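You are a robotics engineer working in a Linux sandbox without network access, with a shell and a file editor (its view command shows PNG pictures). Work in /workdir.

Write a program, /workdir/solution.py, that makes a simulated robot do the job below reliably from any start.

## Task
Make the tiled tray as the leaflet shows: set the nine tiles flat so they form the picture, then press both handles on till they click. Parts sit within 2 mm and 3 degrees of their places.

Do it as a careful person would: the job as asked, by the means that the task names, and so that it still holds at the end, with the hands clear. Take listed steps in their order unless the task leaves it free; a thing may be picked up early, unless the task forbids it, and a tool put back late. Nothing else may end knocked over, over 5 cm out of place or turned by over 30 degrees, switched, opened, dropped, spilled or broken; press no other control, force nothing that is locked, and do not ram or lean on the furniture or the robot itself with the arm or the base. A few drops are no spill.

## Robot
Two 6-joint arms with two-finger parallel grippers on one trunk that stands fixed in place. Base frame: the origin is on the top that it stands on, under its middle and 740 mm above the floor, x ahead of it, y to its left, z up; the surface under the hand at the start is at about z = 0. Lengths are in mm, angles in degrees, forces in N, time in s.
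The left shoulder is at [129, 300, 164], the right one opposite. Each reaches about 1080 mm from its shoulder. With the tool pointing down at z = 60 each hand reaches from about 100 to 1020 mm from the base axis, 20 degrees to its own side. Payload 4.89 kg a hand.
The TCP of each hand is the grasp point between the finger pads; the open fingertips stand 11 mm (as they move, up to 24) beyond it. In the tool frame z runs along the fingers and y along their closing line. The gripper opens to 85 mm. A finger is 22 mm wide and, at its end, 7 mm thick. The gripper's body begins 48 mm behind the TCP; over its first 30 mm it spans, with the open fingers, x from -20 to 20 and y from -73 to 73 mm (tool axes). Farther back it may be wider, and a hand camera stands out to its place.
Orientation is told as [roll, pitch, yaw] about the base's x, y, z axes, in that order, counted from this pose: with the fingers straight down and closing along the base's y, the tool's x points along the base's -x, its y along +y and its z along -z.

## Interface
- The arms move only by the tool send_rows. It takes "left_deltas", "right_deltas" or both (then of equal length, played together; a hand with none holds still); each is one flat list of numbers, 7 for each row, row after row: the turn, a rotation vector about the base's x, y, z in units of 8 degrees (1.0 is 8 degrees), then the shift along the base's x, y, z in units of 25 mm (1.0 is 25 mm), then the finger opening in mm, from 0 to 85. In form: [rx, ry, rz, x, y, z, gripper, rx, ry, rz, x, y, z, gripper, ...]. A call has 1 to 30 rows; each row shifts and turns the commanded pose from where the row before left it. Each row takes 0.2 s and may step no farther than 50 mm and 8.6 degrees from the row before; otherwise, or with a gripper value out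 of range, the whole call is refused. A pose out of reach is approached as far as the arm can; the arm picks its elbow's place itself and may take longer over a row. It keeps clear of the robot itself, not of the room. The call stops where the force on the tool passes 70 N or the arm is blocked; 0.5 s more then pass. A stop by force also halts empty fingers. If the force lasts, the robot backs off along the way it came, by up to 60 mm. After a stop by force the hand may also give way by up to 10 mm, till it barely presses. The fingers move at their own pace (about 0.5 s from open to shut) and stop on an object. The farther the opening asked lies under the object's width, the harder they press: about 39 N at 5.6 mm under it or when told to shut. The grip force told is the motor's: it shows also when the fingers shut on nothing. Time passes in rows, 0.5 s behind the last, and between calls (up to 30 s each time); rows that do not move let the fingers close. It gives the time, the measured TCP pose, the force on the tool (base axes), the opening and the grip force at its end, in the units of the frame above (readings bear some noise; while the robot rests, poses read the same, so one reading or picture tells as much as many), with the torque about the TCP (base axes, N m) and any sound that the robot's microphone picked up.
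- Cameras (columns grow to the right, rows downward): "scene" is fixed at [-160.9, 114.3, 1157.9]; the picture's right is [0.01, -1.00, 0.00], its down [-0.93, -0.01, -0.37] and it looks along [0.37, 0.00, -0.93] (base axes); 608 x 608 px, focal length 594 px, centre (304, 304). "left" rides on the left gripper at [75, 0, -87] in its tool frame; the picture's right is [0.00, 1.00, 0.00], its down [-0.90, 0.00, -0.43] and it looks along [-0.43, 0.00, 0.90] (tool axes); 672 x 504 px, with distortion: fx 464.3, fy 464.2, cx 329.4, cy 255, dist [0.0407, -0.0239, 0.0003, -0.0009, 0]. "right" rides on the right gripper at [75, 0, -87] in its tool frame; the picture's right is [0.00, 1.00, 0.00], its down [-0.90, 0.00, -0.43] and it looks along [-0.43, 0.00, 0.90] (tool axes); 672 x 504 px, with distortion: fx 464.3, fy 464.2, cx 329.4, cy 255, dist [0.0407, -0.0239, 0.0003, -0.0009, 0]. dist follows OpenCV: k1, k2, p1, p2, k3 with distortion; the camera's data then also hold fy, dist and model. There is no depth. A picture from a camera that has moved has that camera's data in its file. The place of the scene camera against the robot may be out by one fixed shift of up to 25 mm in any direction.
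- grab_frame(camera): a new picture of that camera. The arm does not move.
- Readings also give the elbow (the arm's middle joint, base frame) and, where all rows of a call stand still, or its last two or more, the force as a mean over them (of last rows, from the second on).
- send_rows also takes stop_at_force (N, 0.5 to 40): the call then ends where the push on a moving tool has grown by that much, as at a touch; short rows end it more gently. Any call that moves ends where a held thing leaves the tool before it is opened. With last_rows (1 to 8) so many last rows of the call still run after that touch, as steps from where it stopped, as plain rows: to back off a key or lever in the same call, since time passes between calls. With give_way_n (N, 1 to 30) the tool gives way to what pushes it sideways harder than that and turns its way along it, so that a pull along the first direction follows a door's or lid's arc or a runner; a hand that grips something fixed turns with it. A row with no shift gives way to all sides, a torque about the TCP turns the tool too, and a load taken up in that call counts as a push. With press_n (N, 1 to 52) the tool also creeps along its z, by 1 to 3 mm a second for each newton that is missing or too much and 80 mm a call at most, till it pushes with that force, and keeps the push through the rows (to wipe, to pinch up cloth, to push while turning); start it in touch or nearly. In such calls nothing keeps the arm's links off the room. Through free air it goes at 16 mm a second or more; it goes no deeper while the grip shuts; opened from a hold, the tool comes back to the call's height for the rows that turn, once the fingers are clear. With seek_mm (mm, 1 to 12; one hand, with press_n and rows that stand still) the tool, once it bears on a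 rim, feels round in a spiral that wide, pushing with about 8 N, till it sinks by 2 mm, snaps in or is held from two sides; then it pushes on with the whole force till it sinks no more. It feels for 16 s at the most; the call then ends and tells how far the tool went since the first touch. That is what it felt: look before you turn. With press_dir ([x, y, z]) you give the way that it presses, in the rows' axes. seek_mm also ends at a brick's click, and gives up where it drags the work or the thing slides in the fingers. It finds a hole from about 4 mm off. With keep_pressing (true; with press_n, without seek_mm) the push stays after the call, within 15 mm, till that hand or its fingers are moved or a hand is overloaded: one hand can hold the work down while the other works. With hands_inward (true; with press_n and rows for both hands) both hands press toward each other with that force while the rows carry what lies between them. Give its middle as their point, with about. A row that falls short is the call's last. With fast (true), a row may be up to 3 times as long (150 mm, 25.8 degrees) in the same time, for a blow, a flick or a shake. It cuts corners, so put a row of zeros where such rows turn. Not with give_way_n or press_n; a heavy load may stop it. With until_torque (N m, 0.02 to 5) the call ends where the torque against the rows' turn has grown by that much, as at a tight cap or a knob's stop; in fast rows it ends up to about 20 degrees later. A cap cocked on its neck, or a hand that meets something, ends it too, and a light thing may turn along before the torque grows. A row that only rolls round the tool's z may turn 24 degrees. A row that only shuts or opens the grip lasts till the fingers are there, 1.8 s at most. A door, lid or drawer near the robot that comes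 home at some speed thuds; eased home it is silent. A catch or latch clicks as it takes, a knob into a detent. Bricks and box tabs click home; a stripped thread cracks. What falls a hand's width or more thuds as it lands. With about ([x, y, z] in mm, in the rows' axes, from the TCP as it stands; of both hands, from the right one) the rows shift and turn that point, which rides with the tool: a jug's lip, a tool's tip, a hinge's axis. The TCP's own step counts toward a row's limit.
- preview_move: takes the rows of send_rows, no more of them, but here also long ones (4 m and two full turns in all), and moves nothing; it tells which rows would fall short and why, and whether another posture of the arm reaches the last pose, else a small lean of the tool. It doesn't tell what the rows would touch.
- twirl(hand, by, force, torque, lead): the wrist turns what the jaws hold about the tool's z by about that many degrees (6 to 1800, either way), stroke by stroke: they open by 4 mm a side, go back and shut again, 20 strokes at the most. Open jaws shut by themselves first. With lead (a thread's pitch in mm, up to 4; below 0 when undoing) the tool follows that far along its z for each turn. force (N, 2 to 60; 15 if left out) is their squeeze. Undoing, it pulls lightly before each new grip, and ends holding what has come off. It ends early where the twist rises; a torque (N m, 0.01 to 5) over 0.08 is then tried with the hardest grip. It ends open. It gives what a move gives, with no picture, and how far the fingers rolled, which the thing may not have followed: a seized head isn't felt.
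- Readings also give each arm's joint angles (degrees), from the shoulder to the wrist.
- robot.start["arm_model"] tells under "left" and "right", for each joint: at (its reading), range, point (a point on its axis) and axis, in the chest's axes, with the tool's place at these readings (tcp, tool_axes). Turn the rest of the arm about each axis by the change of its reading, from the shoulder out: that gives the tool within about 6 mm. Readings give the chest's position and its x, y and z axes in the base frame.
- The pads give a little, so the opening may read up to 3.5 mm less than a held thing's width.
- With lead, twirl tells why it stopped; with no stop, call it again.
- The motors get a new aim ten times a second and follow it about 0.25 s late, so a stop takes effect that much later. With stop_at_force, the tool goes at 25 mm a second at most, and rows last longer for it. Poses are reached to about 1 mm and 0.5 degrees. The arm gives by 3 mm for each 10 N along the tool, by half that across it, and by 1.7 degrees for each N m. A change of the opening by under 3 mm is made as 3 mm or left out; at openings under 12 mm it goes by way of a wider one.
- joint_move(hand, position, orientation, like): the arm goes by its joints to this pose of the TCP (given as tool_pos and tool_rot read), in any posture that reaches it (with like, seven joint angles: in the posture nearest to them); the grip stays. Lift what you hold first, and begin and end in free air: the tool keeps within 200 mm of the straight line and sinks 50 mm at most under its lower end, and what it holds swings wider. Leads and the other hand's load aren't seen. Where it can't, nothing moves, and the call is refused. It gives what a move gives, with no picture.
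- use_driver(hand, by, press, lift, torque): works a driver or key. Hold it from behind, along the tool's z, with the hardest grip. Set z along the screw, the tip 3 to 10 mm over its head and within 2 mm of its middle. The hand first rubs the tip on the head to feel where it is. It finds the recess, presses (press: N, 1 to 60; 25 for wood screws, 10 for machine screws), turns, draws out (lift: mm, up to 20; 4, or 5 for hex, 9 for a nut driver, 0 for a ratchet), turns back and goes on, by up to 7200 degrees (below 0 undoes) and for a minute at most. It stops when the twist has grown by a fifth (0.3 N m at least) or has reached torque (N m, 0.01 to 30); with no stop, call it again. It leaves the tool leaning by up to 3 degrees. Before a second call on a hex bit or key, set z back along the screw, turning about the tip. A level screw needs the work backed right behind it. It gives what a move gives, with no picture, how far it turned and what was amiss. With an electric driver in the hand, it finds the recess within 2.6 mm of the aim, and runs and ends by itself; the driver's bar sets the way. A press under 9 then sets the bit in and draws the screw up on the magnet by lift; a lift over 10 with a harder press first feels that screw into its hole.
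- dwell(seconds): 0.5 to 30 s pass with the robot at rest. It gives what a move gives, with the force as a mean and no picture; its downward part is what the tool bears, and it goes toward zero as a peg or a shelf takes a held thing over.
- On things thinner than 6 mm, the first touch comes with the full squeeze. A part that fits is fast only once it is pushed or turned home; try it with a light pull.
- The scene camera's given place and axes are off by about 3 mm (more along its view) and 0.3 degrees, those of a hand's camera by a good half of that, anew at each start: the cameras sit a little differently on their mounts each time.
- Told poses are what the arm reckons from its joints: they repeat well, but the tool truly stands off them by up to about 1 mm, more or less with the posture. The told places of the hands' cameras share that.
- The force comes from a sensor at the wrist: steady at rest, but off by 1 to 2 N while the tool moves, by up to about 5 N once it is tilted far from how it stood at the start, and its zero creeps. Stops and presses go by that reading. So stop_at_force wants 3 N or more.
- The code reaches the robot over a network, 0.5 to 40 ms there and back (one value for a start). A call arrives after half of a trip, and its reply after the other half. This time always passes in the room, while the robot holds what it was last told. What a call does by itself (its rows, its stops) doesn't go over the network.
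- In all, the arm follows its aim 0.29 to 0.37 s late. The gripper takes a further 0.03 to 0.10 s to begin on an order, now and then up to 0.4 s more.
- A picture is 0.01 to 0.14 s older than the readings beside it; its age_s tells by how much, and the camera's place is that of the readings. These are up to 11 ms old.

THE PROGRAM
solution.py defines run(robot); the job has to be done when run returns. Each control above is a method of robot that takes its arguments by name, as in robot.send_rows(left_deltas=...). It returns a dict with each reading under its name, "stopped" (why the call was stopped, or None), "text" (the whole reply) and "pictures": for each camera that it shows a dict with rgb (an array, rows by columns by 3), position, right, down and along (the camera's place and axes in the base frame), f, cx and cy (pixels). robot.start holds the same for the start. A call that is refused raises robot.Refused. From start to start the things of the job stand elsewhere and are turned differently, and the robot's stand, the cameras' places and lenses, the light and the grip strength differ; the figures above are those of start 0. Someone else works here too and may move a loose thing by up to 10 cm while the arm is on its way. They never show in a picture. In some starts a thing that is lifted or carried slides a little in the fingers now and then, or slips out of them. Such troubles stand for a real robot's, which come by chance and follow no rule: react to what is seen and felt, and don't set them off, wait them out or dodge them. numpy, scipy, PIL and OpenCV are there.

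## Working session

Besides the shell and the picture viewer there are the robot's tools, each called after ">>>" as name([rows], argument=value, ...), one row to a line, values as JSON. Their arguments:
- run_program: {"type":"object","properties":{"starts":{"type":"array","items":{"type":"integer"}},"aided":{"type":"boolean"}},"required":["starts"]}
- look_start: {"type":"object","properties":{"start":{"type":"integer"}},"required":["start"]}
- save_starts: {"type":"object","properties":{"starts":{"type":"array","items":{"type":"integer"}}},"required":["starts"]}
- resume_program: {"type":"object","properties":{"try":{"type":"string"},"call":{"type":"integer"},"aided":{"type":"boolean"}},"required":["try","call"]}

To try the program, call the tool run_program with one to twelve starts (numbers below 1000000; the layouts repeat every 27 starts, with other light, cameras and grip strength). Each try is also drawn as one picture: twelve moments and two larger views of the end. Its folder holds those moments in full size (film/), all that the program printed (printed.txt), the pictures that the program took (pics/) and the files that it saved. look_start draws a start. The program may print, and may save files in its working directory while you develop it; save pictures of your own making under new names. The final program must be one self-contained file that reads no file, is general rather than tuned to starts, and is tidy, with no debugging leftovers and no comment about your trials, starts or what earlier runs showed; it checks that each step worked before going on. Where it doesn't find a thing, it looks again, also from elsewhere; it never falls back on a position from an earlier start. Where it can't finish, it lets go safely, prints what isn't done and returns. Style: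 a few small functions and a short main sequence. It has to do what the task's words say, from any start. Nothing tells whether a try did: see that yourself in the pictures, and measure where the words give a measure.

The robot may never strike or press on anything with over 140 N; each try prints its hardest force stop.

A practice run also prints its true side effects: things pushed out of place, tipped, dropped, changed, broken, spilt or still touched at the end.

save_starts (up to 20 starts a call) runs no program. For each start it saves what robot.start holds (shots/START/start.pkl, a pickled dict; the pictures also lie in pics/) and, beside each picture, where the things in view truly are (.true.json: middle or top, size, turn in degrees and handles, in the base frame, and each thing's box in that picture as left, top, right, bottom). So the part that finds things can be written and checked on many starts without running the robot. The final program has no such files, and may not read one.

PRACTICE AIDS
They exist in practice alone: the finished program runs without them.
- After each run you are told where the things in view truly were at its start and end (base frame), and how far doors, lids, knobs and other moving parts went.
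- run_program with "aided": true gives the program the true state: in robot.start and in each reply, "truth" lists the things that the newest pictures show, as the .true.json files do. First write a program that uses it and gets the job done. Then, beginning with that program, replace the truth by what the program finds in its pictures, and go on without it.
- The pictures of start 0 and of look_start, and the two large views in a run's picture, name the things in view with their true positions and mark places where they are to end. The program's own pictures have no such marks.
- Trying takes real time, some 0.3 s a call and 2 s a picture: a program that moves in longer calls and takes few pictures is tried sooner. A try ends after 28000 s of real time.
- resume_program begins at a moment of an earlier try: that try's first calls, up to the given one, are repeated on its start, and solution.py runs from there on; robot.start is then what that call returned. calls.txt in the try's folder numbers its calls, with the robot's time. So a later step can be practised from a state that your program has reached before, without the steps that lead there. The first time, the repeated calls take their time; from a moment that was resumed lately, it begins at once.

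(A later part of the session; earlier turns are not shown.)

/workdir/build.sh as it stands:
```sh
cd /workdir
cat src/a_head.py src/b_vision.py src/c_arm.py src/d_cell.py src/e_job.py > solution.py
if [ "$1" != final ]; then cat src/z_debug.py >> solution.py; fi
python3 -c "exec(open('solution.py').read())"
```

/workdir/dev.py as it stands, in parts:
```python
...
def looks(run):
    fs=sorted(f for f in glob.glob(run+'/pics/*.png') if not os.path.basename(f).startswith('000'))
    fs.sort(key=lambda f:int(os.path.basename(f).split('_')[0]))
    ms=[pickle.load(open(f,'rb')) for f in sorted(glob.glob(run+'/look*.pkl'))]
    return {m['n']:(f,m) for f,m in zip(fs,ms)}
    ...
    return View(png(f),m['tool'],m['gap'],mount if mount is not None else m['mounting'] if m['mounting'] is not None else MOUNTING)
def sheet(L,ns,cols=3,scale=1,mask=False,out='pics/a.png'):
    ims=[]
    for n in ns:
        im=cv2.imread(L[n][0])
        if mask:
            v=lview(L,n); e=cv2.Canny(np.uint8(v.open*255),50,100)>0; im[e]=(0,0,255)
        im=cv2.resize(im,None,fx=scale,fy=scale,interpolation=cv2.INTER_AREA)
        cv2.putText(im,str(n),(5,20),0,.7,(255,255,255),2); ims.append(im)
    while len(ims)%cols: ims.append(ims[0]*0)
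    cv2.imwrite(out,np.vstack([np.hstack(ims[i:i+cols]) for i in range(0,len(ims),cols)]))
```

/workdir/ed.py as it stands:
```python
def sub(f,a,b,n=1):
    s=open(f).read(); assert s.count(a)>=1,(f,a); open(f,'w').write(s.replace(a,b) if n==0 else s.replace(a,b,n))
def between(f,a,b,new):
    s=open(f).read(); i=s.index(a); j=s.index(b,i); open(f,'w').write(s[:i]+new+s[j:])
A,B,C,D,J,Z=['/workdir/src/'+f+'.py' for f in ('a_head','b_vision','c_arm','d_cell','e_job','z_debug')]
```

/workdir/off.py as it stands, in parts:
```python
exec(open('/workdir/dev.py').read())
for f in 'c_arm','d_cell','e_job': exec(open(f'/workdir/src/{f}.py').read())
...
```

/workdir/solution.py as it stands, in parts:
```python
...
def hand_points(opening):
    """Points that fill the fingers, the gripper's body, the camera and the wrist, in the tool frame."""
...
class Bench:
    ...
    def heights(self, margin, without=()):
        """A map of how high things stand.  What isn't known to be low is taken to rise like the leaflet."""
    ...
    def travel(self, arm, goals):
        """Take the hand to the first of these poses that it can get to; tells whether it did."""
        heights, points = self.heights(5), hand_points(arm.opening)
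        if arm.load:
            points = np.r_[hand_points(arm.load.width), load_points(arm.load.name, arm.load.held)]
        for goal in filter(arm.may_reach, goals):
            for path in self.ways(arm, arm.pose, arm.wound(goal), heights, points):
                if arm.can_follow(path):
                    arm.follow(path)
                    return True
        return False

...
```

>>> run_program(starts=[127,128,129,130,131,132,133,134,135,136])

```text
start 127: the program ran to its end; ended at 752 s after 450 calls; force stops 0; side effects: none; picture: runs/043_start127/film.png
truly, at the start (base frame, mm): oak board middle [178.0, -185.0, 12.0], turned 97.0 degrees; sun tile middle [354.0, -283.0, 5.0], turned -134.0 degrees; flag tile middle [122.0, 229.0, 5.0], turned 122.0 degrees; swallow tile middle [387.0, 102.0, 5.0], turned 123.0 degrees; foresail tile middle [367.0, -172.0, 5.0], turned 41.0 degrees; mainsail tile middle [420.0, -32.0, 5.0], turned -31.0 degrees; lighthouse tile middle [262.0, 4.0, 5.0], turned -51.0 degrees; sardine tile middle [216.0, -399.0, 5.0], turned -43.0 degrees; hull tile middle [367.0, -390.0, 5.0], turned 106.0 degrees; wave tile middle [139.0, 77.0, 5.0], turned 145.0 degrees; tray handle middle [379.0, 216.0, 8.0], turned 12.0 degrees; tray handle middle [435.0, -542.0, 8.0], turned -174.0 degrees; leaflet middle [579.0, -110.0, 133.0], turned -91.0 degrees; grout box middle [692.0, 307.0, 85.0], turned -86.0 degrees; felt pad box middle [642.0, -661.0, 55.0], turned -100.0 degrees; cork sheet box middle [642.0, -653.0, 20.0], turned -94.0 degrees
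truly, at the end (base frame, mm): oak board middle [178.0, -185.0, 12.0], turned 97.0 degrees; sun tile middle [224.0, -124.0, 19.0], turned -82.0 degrees; flag tile middle [232.0, -178.0, 19.0], turned -83.0 degrees; swallow tile middle [239.0, -233.0, 19.0], turned -83.0 degrees; foresail tile middle [171.0, -131.0, 19.0], turned -83.0 degrees; mainsail tile middle [177.0, -186.0, 19.0], turned -83.0 degrees; lighthouse tile middle [185.0, -239.0, 19.0], turned -83.0 degrees; sardine tile middle [118.0, -138.0, 19.0], turned -83.0 degrees; hull tile middle [125.0, -192.0, 19.0], turned -83.0 degrees; wave tile middle [131.0, -246.0, 19.0], turned -83.0 degrees; tray handle middle [192.0, -291.0, 35.0], turned 97.0 degrees; tray handle middle [164.0, -79.0, 35.0], turned 98.0 degrees
Setback: there is no way to the sardine
The tray is made.

start 128: the program ran to its end; ended at 793 s after 522 calls; force stops 0; side effects: none; picture: runs/043_start128/film.png
truly, at the start (base frame, mm): oak board middle [274.0, -141.0, 12.0], turned -90.0 degrees; sun tile middle [378.0, -507.0, 5.0], turned -55.0 degrees; flag tile middle [121.0, 257.0, 5.0], turned -15.0 degrees; swallow tile middle [252.0, 276.0, 5.0], turned -26.0 degrees; foresail tile middle [233.0, -438.0, 5.0], turned -45.0 degrees; mainsail tile middle [71.0, 97.0, 5.0], turned 51.0 degrees; lighthouse tile middle [181.0, 99.0, 5.0], turned 105.0 degrees; sardine tile middle [310.0, -324.0, 5.0], turned -147.0 degrees; wave tile middle [101.0, -161.0, 5.0], turned 10.0 degrees; tray handle middle [377.0, 147.0, 8.0], turned -99.0 degrees; tray handle middle [117.0, -292.0, 8.0], turned 8.0 degrees; grout box middle [642.0, 307.0, 85.0], turned -86.0 degrees; leaflet middle [556.0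, -276.0, 133.0], turned -94.0 degrees
truly, at the end (base frame, mm): oak board middle [274.0, -141.0, 12.0], turned -90.0 degrees; sun tile middle [328.0, -87.0, 19.0], turned -89.0 degrees; flag tile middle [329.0, -140.0, 19.0], turned -90.0 degrees; swallow tile middle [329.0, -195.0, 19.0], turned -89.0 degrees; foresail tile middle [274.0, -87.0, 19.0], turned -89.0 degrees; mainsail tile middle [275.0, -141.0, 19.0], turned -90.0 degrees; lighthouse tile middle [275.0, -195.0, 19.0], turned -89.0 degrees; sardine tile middle [220.0, -87.0, 19.0], turned -89.0 degrees; hull tile middle [221.0, -141.0, 19.0], turned -90.0 degrees; wave tile middle [220.0, -195.0, 19.0], turned -90.0 degrees; tray handle middle [275.0, -248.0, 35.0], turned 90.0 degrees; tray handle middle [273.0, -34.0, 35.0], turned 90.0 degrees
The tray is made.

start 129: the program ran to its end; ended at 773 s after 458 calls; force stops 0; side effects: none; picture: runs/043_start129/film.png
truly, at the start (base frame, mm): oak board middle [227.0, -210.0, 12.0], turned -66.0 degrees; sun tile middle [439.0, -342.0, 5.0], turned -66.0 degrees; swallow tile middle [238.0, 31.0, 5.0], turned -71.0 degrees; foresail tile middle [349.0, -436.0, 5.0], turned -151.0 degrees; mainsail tile middle [134.0, 141.0, 5.0], turned -16.0 degrees; lighthouse tile middle [137.0, 51.0, 5.0], turned 24.0 degrees; sardine tile middle [240.0, -674.0, 5.0], turned 48.0 degrees; hull tile middle [337.0, -551.0, 5.0], turned 170.0 degrees; wave tile middle [438.0, -178.0, 5.0], turned 81.0 degrees; tray handle middle [286.0, 165.0, 8.0], turned 130.0 degrees; tray handle middle [233.0, -469.0, 8.0], turned 18.0 degrees; felt pad box middle [642.0, -660.0, 55.0], turned -100.0 degrees; cork sheet box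 middle [642.0, -652.0, 20.0], turned -94.0 degrees; leaflet middle [614.0, -203.0, 133.0], turned -83.0 degrees; grout box middle [692.0, 308.0, 85.0], turned -86.0 degrees
truly, at the end (base frame, mm): oak board middle [227.0, -211.0, 12.0], turned -66.0 degrees; sun tile middle [254.0, -139.0, 19.0], turned -66.0 degrees; flag tile middle [276.0, -188.0, 19.0], turned -66.0 degrees; swallow tile middle [298.0, -238.0, 19.0], turned -66.0 degrees; foresail tile middle [204.0, -161.0, 19.0], turned -66.0 degrees; mainsail tile middle [227.0, -211.0, 19.0], turned -65.0 degrees; lighthouse tile middle [249.0, -260.0, 19.0], turned -66.0 degrees; sardine tile middle [156.0, -184.0, 19.0], turned -66.0 degrees; hull tile middle [178.0, -233.0, 19.0], turned -66.0 degrees; wave tile middle [200.0, -282.0, 19.0], turned -66.0 degrees; tray handle middle [183.0, -113.0, 35.0], turned 114.0 degrees; tray handle middle [271.0, -308.0, 35.0], turned 114.0 degrees
Setback: the left arm fell short: stopped in row 7 (left hand): the held thing left the tool; the c
The tray is made.

start 130: the program ran to its end; ended at 775 s after 536 calls; force stops 0; side effects: none; picture: runs/043_start130/film.png
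truly, at the start (base frame, mm): oak board middle [209.0, -72.0, 12.0], turned -3.0 degrees; flag tile middle [326.0, 258.0, 5.0], turned -84.0 degrees; swallow tile middle [364.0, 134.0, 5.0], turned 165.0 degrees; foresail tile middle [416.0, -200.0, 5.0], turned 56.0 degrees; mainsail tile middle [165.0, 174.0, 5.0], turned -77.0 degrees; lighthouse tile middle [414.0, 224.0, 5.0], turned -146.0 degrees; sardine tile middle [72.0, -281.0, 5.0], turned 169.0 degrees; hull tile middle [316.0, -235.0, 5.0], turned -164.0 degrees; wave tile middle [282.0, 78.0, 5.0], turned -69.0 degrees; tray handle middle [405.0, 31.0, 8.0], turned -174.0 degrees; tray handle middle [447.0, -391.0, 8.0], turned -7.0 degrees; grout box middle [692.0, 457.0, 85.0], turned -86.0 degrees; leaflet middle [572.0, 96.0, 133.0], turned -87.0 degrees
truly, at the end (base frame, mm): oak board middle [209.0, -72.0, 12.0], turned -3.0 degrees; sun tile middle [157.0, -16.0, 19.0], turned -3.0 degrees; flag tile middle [211.0, -18.0, 19.0], turned -3.0 degrees; swallow tile middle [266.0, -20.0, 19.0], turned -3.0 degrees; foresail tile middle [154.0, -69.0, 19.0], turned -3.0 degrees; mainsail tile middle [209.0, -73.0, 19.0], turned -3.0 degrees; lighthouse tile middle [263.0, -75.0, 19.0], turned -3.0 degrees; sardine tile middle [153.0, -124.0, 19.0], turned -3.0 degrees; hull tile middle [206.0, -126.0, 19.0], turned -3.0 degrees; wave tile middle [261.0, -129.0, 19.0], turned -3.0 degrees; tray handle middle [102.0, -67.0, 35.0], turned 177.0 degrees; tray handle middle [316.0, -77.0, 35.0], turned 177.0 degrees
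The tray is made.

start 131: the program ran to its end; ended at 796 s after 519 calls; force stops 0; side effects: none; picture: runs/043_start131/film.png
truly, at the start (base frame, mm): oak board middle [264.0, -120.0, 12.0], turned -97.0 degrees; sun tile middle [273.0, -327.0, 5.0], turned -57.0 degrees; flag tile middle [185.0, 300.0, 5.0], turned -177.0 degrees; swallow tile middle [453.0, -131.0, 5.0], turned 67.0 degrees; foresail tile middle [212.0, -435.0, 5.0], turned -129.0 degrees; mainsail tile middle [447.0, 15.0, 5.0], turned -99.0 degrees; lighthouse tile middle [270.0, 105.0, 5.0], turned -175.0 degrees; hull tile middle [231.0, -547.0, 5.0], turned -152.0 degrees; wave tile middle [432.0, 112.0, 5.0], turned -55.0 degrees; tray handle middle [343.0, 282.0, 8.0], turned -16.0 degrees; tray handle middle [397.0, -456.0, 8.0], turned 143.0 degrees; leaflet middle [624.0, -188.0, 133.0], turned -95.0 degrees; grout box middle [692.0, 357.0, 85.0], turned -86.0 degrees
truly, at the end (base frame, mm): oak board middle [264.0, -120.0, 12.0], turned -97.0 degrees; sun tile middle [326.0, -72.0, 19.0], turned -98.0 degrees; flag tile middle [318.0, -127.0, 19.0], turned -97.0 degrees; swallow tile middle [312.0, -180.0, 19.0], turned -97.0 degrees; foresail tile middle [271.0, -66.0, 19.0], turned -97.0 degrees; mainsail tile middle [265.0, -119.0, 19.0], turned -97.0 degrees; lighthouse tile middle [257.0, -173.0, 19.0], turned -97.0 degrees; sardine tile middle [218.0, -59.0, 19.0], turned -97.0 degrees; hull tile middle [211.0, -112.0, 19.0], turned -97.0 degrees; wave tile middle [203.0, -166.0, 19.0], turned -97.0 degrees; tray handle middle [278.0, -14.0, 35.0], turned 83.0 degrees; tray handle middle [251.0, -226.0, 35.0], turned 83.0 degrees
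The tray is made.

start 132: the program ran to its end; ended at 853 s after 572 calls; force stops 0; side effects: none; picture: runs/043_start132/film.png
truly, at the start (base frame, mm): oak board middle [297.0, 67.0, 12.0], turned -90.0 degrees; sun tile middle [76.0, -77.0, 5.0], turned 4.0 degrees; flag tile middle [39.0, 122.0, 5.0], turned -43.0 degrees; swallow tile middle [50.0, 246.0, 5.0], turned 20.0 degrees; foresail tile middle [414.0, -306.0, 5.0], turned 135.0 degrees; lighthouse tile middle [450.0, 274.0, 5.0], turned -171.0 degrees; sardine tile middle [352.0, -173.0, 5.0], turned 97.0 degrees; hull tile middle [143.0, -236.0, 5.0], turned 52.0 degrees; wave tile middle [138.0, 24.0, 5.0], turned -38.0 degrees; tray handle middle [301.0, 369.0, 8.0], turned -152.0 degrees; tray handle middle [443.0, 3.0, 8.0], turned -11.0 degrees; leaflet middle [601.0, 109.0, 133.0], turned -93.0 degrees; grout box middle [692.0, 557.0, 85.0], turned -86.0 degrees
truly, at the end (base frame, mm): oak board middle [297.0, 67.0, 12.0], turned -90.0 degrees; sun tile middle [351.0, 122.0, 19.0], turned -90.0 degrees; flag tile middle [351.0, 68.0, 19.0], turned -90.0 degrees; swallow tile middle [351.0, 14.0, 19.0], turned -90.0 degrees; foresail tile middle [297.0, 121.0, 19.0], turned -90.0 degrees; mainsail tile middle [297.0, 68.0, 19.0], turned -91.0 degrees; lighthouse tile middle [297.0, 13.0, 19.0], turned -90.0 degrees; sardine tile middle [243.0, 122.0, 19.0], turned -90.0 degrees; hull tile middle [243.0, 67.0, 19.0], turned -90.0 degrees; wave tile middle [243.0, 13.0, 19.0], turned -90.0 degrees; tray handle middle [297.0, 174.0, 35.0], turned 90.0 degrees; tray handle middle [297.0, -40.0, 35.0], turned 90.0 degrees
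Setback: the lighthouse isn't where it was
Setback: the right arm fell short: stopped in row 6 (right hand): the held thing left the tool; the
The tray is made.

start 133: the program ran to its end; ended at 1040 s after 703 calls; force stops 0; side effects: none; picture: runs/043_start133/film.png
truly, at the start (base frame, mm): oak board middle [323.0, -30.0, 12.0], turned -176.0 degrees; sun tile middle [153.0, -281.0, 5.0], turned -39.0 degrees; flag tile middle [261.0, 265.0, 5.0], turned -54.0 degrees; swallow tile middle [406.0, 155.0, 5.0], turned 20.0 degrees; foresail tile middle [359.0, -208.0, 5.0], turned 25.0 degrees; mainsail tile middle [310.0, 392.0, 5.0], turned -44.0 degrees; lighthouse tile middle [58.0, 272.0, 5.0], turned -176.0 degrees; sardine tile middle [262.0, -207.0, 5.0], turned 173.0 degrees; wave tile middle [287.0, 145.0, 5.0], turned -11.0 degrees; tray handle middle [95.0, 72.0, 8.0], turned -88.0 degrees; tray handle middle [364.0, -379.0, 8.0], turned 114.0 degrees; leaflet middle [569.0, 68.0, 133.0], turned -89.0 degrees; grout box middle [692.0, 457.0, 85.0], turned -86.0 degrees
truly, at the end (base frame, mm): oak board middle [323.0, -30.0, 12.0], turned -176.0 degrees; sun tile middle [382.0, -80.0, 19.0], turned -176.0 degrees; flag tile middle [327.0, -85.0, 19.0], turned -176.0 degrees; swallow tile middle [273.0, -88.0, 19.0], turned -176.0 degrees; foresail tile middle [378.0, -27.0, 19.0], turned -176.0 degrees; mainsail tile middle [323.0, -30.0, 19.0], turned -176.0 degrees; lighthouse tile middle [269.0, -34.0, 19.0], turned -176.0 degrees; sardine tile middle [374.0, 27.0, 19.0], turned -176.0 degrees; hull tile middle [320.0, 24.0, 19.0], turned -176.0 degrees; wave tile middle [265.0, 21.0, 19.0], turned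 -176.0 degrees; tray handle middle [430.0, -23.0, 35.0], turned 4.0 degrees; tray handle middle [216.0, -37.0, 35.0], turned 4.0 degrees
Setback: the right arm fell short: stopped in row 13 (right hand): the held thing left the tool; th
Setback: the right arm fell short: stopped in row 5 (right hand): the held thing left the tool; the
Setback: the right arm fell short: stopped in row 6 (right hand): the held thing left the tool; the
The tray is made.

start 134: the program ran to its end; ended at 749 s after 424 calls; force stops 0; side effects: none; picture: runs/043_start134/film.png
truly, at the start (base frame, mm): oak board middle [290.0, -43.0, 12.0], turned -89.0 degrees; sun tile middle [401.0, -282.0, 5.0], turned 135.0 degrees; flag tile middle [68.0, 142.0, 5.0], turned 25.0 degrees; swallow tile middle [233.0, 152.0, 5.0], turned 29.0 degrees; foresail tile middle [216.0, -302.0, 5.0], turned 79.0 degrees; mainsail tile middle [268.0, 327.0, 5.0], turned 87.0 degrees; lighthouse tile middle [335.0, 150.0, 5.0], turned -172.0 degrees; sardine tile middle [136.0, -94.0, 5.0], turned -53.0 degrees; hull tile middle [181.0, -224.0, 5.0], turned -71.0 degrees; wave tile middle [193.0, 273.0, 5.0], turned 176.0 degrees; tray handle middle [345.0, 306.0, 8.0], turned 178.0 degrees; tray handle middle [308.0, -423.0, 8.0], turned -10.0 degrees; leaflet middle [599.0, 31.0, 133.0], turned -85.0 degrees; grout box middle [692.0, 457.0, 85.0], turned -86.0 degrees
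truly, at the end (base frame, mm): oak board middle [290.0, -43.0, 12.0], turned -89.0 degrees; sun tile middle [344.0, 12.0, 19.0], turned -89.0 degrees; flag tile middle [345.0, -42.0, 19.0], turned -89.0 degrees; swallow tile middle [345.0, -96.0, 19.0], turned -89.0 degrees; foresail tile middle [289.0, 12.0, 19.0], turned -89.0 degrees; mainsail tile middle [291.0, -43.0, 19.0], turned -89.0 degrees; lighthouse tile middle [291.0, -97.0, 19.0], turned -89.0 degrees; sardine tile middle [235.0, 10.0, 19.0], turned -89.0 degrees; hull tile middle [237.0, -44.0, 19.0], turned -89.0 degrees; wave tile middle [237.0, -98.0, 19.0], turned -89.0 degrees; tray handle middle [288.0, 64.0, 35.0], turned 91.0 degrees; tray handle middle [292.0, -150.0, 35.0], turned 91.0 degrees
The tray is made.

start 135: the program ran to its end; ended at 748 s after 476 calls; force stops 0; side effects: none; picture: runs/043_start135/film.png
truly, at the start (base frame, mm): oak board middle [337.0, -23.0, 12.0], turned 179.0 degrees; sun tile middle [260.0, -336.0, 5.0], turned -121.0 degrees; flag tile middle [441.0, 246.0, 5.0], turned 43.0 degrees; swallow tile middle [313.0, 134.0, 5.0], turned 76.0 degrees; foresail tile middle [122.0, -108.0, 5.0], turned 29.0 degrees; mainsail tile middle [147.0, 169.0, 5.0], turned 3.0 degrees; lighthouse tile middle [157.0, 70.0, 5.0], turned -75.0 degrees; sardine tile middle [277.0, -188.0, 5.0], turned 95.0 degrees; hull tile middle [264.0, -478.0, 5.0], turned -86.0 degrees; wave tile middle [267.0, 440.0, 5.0], turned -18.0 degrees; tray handle middle [322.0, 303.0, 8.0], turned -66.0 degrees; tray handle middle [172.0, -326.0, 8.0], turned -1.0 degrees; leaflet middle [605.0, -83.0, 133.0], turned -81.0 degrees; grout box middle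 [692.0, 457.0, 85.0], turned -86.0 degrees
truly, at the end (base frame, mm): tray handle middle [230.0, -21.0, 35.0], turned -1.0 degrees
Setback: the fingers didn't close on the second handle
The tray is made.

start 136: the program ran to its end; ended at 652 s after 420 calls; force stops 0; side effects: none; picture: runs/043_start136/film.png
truly, at the start (base frame, mm): oak board middle [320.0, 50.0, 12.0], turned 175.0 degrees; sun tile middle [123.0, 19.0, 5.0], turned -110.0 degrees; flag tile middle [333.0, 535.0, 5.0], turned 89.0 degrees; swallow tile middle [381.0, 260.0, 5.0], turned -29.0 degrees; foresail tile middle [80.0, -235.0, 5.0], turned 103.0 degrees; mainsail tile middle [443.0, 362.0, 5.0], turned 178.0 degrees; sardine tile middle [309.0, -117.0, 5.0], turned -67.0 degrees; hull tile middle [125.0, -90.0, 5.0], turned -72.0 degrees; wave tile middle [321.0, 355.0, 5.0], turned 149.0 degrees; tray handle middle [495.0, 455.0, 8.0], turned -106.0 degrees; tray handle middle [275.0, -352.0, 8.0], turned -171.0 degrees; leaflet middle [630.0, 80.0, 133.0], turned -88.0 degrees; grout box middle [692.0, 557.0, 85.0], turned -86.0 degrees
truly, at the end (base frame, mm): oak board middle [321.0, 50.0, 12.0], turned 175.0 degrees; sun tile middle [271.0, 109.0, 19.0], turned -5.0 degrees; flag tile middle [325.0, 105.0, 19.0], turned -5.0 degrees; swallow tile middle [378.0, 100.0, 19.0], turned -5.0 degrees; foresail tile middle [267.0, 55.0, 19.0], turned -5.0 degrees; mainsail tile middle [321.0, 51.0, 19.0], turned -5.0 degrees; lighthouse tile middle [374.0, 46.0, 19.0], turned -4.0 degrees; sardine tile middle [262.0, 0.0, 19.0], turned -5.0 degrees; hull tile middle [316.0, -4.0, 19.0], turned -5.0 degrees; wave tile middle [371.0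, -8.0, 19.0], turned -5.0 degrees; tray handle middle [214.0, 59.0, 35.0], turned 175.0 degrees; tray handle middle [427.0, 42.0, 35.0], turned 175.0 degrees
The tray is made.
```

View /workdir/runs/043_start135/film.png

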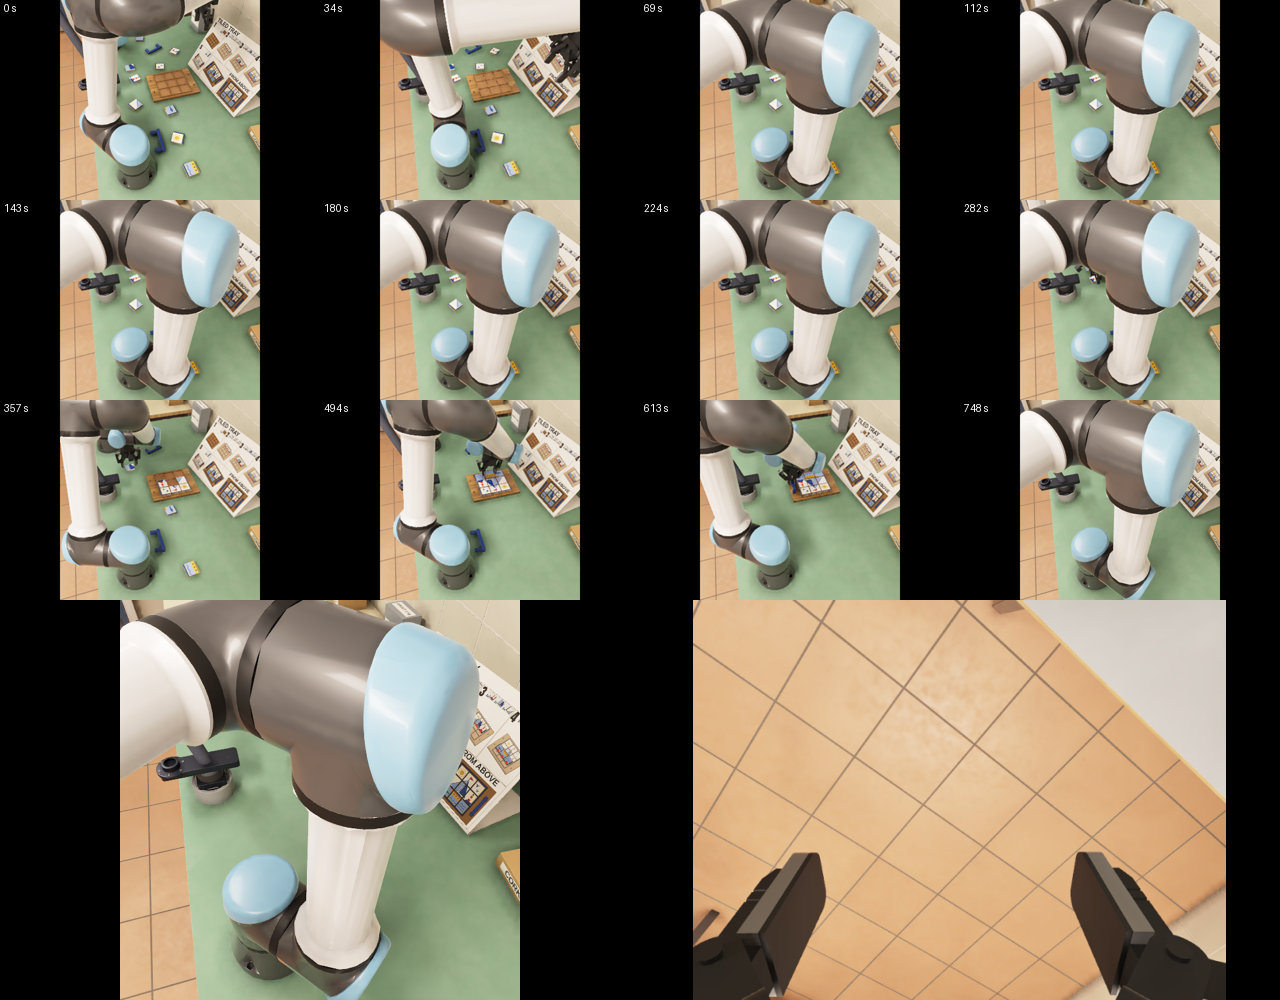

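```bash
cd /workdir && tail -14 runs/043_start135/log.txt | cut -c1-120; tail -8 runs/043_start135/calls.txt; grep -B6 -A3 "didn't close" runs/043_start135/log.txt | cut -c1-150; grep -B4 "no way" runs/043_start127/log.txt | cut -c1-150
```

```text
  PRESS {'press_n': 15} [443.4 -24.7  81.2 -90.9  -0.1]
   !! t 730.8 right [442.7 -24.9  80.  -90.8  -0.1] gap 0.0 ['heard: snap']
  PRESS {'press_n': 25} [442.7 -24.9  80.  -90.8  -0.1]
  board by right [337.03 -23.27   0.   179.21   0.     0.  ] look 68
    fit sun look 68 [-0.38 -0.27  0.    0.    0.    0.  ] 0.97
    fit swallow look 68 [-0.53 -0.22  0.    0.09  0.    0.  ] 0.96
    fit flag look 68 [-0.36 -0.33  0.    0.2   0.    0.  ] 0.97
    fit foresail look 68 [-0.38  0.48  0.   -0.02  0.    0.  ] 0.97
    fit lighthouse look 68 [-0.52 -0.35  0.   -0.    0.    0.  ] 0.97
    fit mainsail look 68 [ 0.39 -0.25  0.    0.14  0.    0.  ] 0.96
    fit sardine look 68 [-0.48  0.44  0.    0.27  0.    0.  ] 0.96
    fit wave look 68 [ 0.45  0.19  0.   -0.16  0.    0.  ] 0.97
    fit hull look 68 [-0.2  -0.34  0.   -0.07  0.    0.  ] 0.96
The tray is made.
469 730.8 s send_rows
470 732.3 s send_rows
471 732.4 s preview_move
472 737.9 s send_rows
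473 737.9 s grab_frame
474 739.1 s preview_move
475 745.9 s send_rows
476 748.4 s send_rows
    fit sardine look 58 [-0.46  0.5   0.    0.23  0.    0.  ] 0.96
    fit wave look 58 [ 0.42  0.24  0.   -0.18  0.    0.  ] 0.97
    fit hull look 58 [-0.23 -0.29  0.   -0.07  0.    0.  ] 0.96
plan second handle: right pick [281.28 290.6   28.6  113.61 -24.  ] put [ 88.78  98.32  20.1  143.36  70.  ] previews 120 looks 58 t 630.6 cpu 76
    fit second handle look 59 [ 0.37  0.31  4.43 -0.03  0.39 -0.  ] 0.97
  FEEL pick_up False [ 0.46  0.32  0.7  -0.06 -0.  ] [ 0.  -0.4 -0.1]
Setback: the fingers didn't close on the second handle
    handles look 60 [(array([221.23, 349.17,   9.91,  21.38,   0.  ,  94.  ]), 0.93)]
survey: looks 60 board [336.82 -23.47   0.   179.15   0.     0.  ] missing []
   second handle [221.23 349.17   9.91  21.38   0.    94.  ]
  picked sardine gap 50.0 dz [-0.   -0.56  0.2 ]
  INHAND [-0.27 -0.73  0.   -0.12 -0.   -0.  ]
  aim board [-0.03 -0.88  0.45] held [   0.27    0.17   11.7    90.12   -0.   -180.  ]
  FEEL lay_in True [-0.14 -0.3   7.5  -0.08  0.1 ] [-0.6  0.   1.2]
Setback: there is no way to the sardine
```

```bash
cd /workdir && grep -B6 -A22 "no way" runs/043_start127/log.txt | grep -vE "fit (sun|flag|swallow|fore|main|light)|^   [a-z]" | cut -c1-150; cat > /tmp/t.py <<'EOF'
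exec(open('/workdir/dev.py').read())
ims=[]
for r in sorted(glob.glob('runs/043_*')):
    L=looks(r); n=max(L); im=cv2.resize(cv2.imread(L[n][0]),None,fx=.5,fy=.5,interpolation=cv2.INTER_AREA); cv2.putText(im,r[-3:],(5,20),0,.7,(255,255,255),2); ims.append(im)
ims+= [ims[0]*0]*2
cv2.imwrite('pics/a.png',np.vstack([np.hstack(ims[i:i+4]) for i in range(0,12,4)]))
EOF
python3 /tmp/t.py
```

```text
    fit sardine look 42 [-1.01  3.41  0.    0.29  0.    0.  ] 0.95
  FEEL pick_up True [0.32 0.27 3.4  0.02 0.  ] [-0.5  0.1  1.4]
  picked sardine gap 50.0 dz [-0.   -0.56  0.2 ]
  INHAND [-0.27 -0.73  0.   -0.12 -0.   -0.  ]
  aim board [-0.03 -0.88  0.45] held [   0.27    0.17   11.7    90.12   -0.   -180.  ]
  FEEL lay_in True [-0.14 -0.3   7.5  -0.08  0.1 ] [-0.6  0.   1.2]
Setback: there is no way to the sardine
survey: looks 44 board [ 178.09 -184.53    0.    -82.74    0.      0.  ] missing []
  board by left [ 178.63 -183.9     0.    -83.      0.      0.  ] look 45
  FEEL tamp True [-0.32 -0.39  3.04 -0.08  0.1 ] [-0.6  0.2  1. ]
    fit sardine look 46 [1.66 0.87 0.   0.33 0.   0.  ] 0.97
plan wave: left pick [ 139.78   79.42   21.5  -124.93    0.  ] put [ 131.17 -244.64   35.5     7.      0.  ] previews 66 looks 46 t 431.4 cpu 58
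    fit wave look 47 [-0.31  1.94  0.   -0.22  0.    0.  ] 0.97
  FEEL pick_up True [ 0.27 -0.15  3.1   0.05  0.2 ] [-0.9 -0.1  1.1]
  picked wave gap 50.0 dz [-0.   -0.19  0.3 ]
  INHAND [ 0.24  0.74  0.   -0.3   0.    0.  ]
  aim board [ 0.98 -0.   -0.04] held [  -0.24   -0.93   11.8   -89.7    -0.   -180.  ]
  FEEL lay_in True [ 0.71  0.56  7.3   0.24 -0.1 ] [-0.4 -0.2  0.8]
```

View /workdir/pics/a.png

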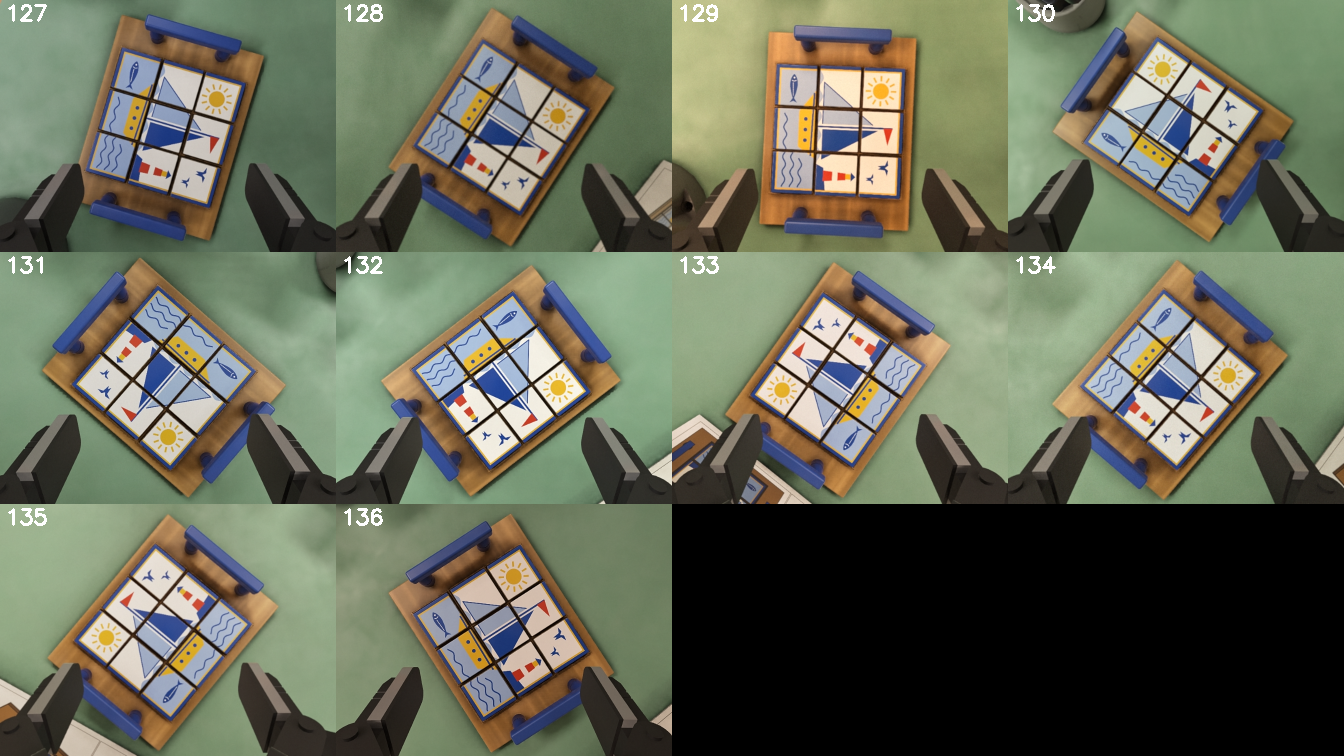

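```bash
cd /workdir && cat > /tmp/e.py <<'EOF'
exec(open('/workdir/ed.py').read())
sub(D,'''        heights, points = self.heights(5), hand_points(arm.opening)
        if arm.load:''','''        points = hand_points(arm.opening)
        if arm.load:''')
sub(D,'''        for goal in filter(arm.may_reach, goals):
''','''        for heights, goal in itertools.product([self.heights(5), self.heights(3)], filter(arm.may_reach, goals)):
''')
EOF
python3 /tmp/e.py; sh build.sh final; awk 'length>120' solution.py | wc -l; grep -nE "open\(|pickle|print\(|DEBUG|import " solution.py; tail -25 solution.py; md5sum solution.py; cp solution.py final_044.py
```

```text
0
6:import collections
7:import itertools
8:import re
10:import cv2
11:import numpy as np
12:from scipy.ndimage import binary_fill_holes
13:from scipy.spatial.transform import Rotation
1517:        print("Setback:", setback)
1581:    print("The tray is made." if checked else f"Not done: {', '.join(left) or 'the last check'}.")
        if left:
            return min(left, key=lambda name: attempts[name] // 5)
    return None


def run(robot):
    bench, attempts, checked = Bench(robot), collections.Counter(), False
    for arm in bench.arms:
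        attempt(bench.draw_in, arm)
    while not checked:
        name = next_part(bench, attempts)
        attempts[name] += 1
        if attempts[name] > ATTEMPTS:
            break
        if attempt(advance, bench, name):
            checked = name is None
        else:
            for arm in bench.arms:
                back_off(bench, arm)
            bench.doubt(name)
            bench.measured_by = None
    for arm in bench.arms:
        attempt(bench.park, arm)
    left = [name for name in PARTS if name not in bench.fitted]
    print("The tray is made." if checked else f"Not done: {', '.join(left) or 'the last check'}.")
a6e6af83def5fd0d6bb8bc2511dcd3dd  solution.py
```

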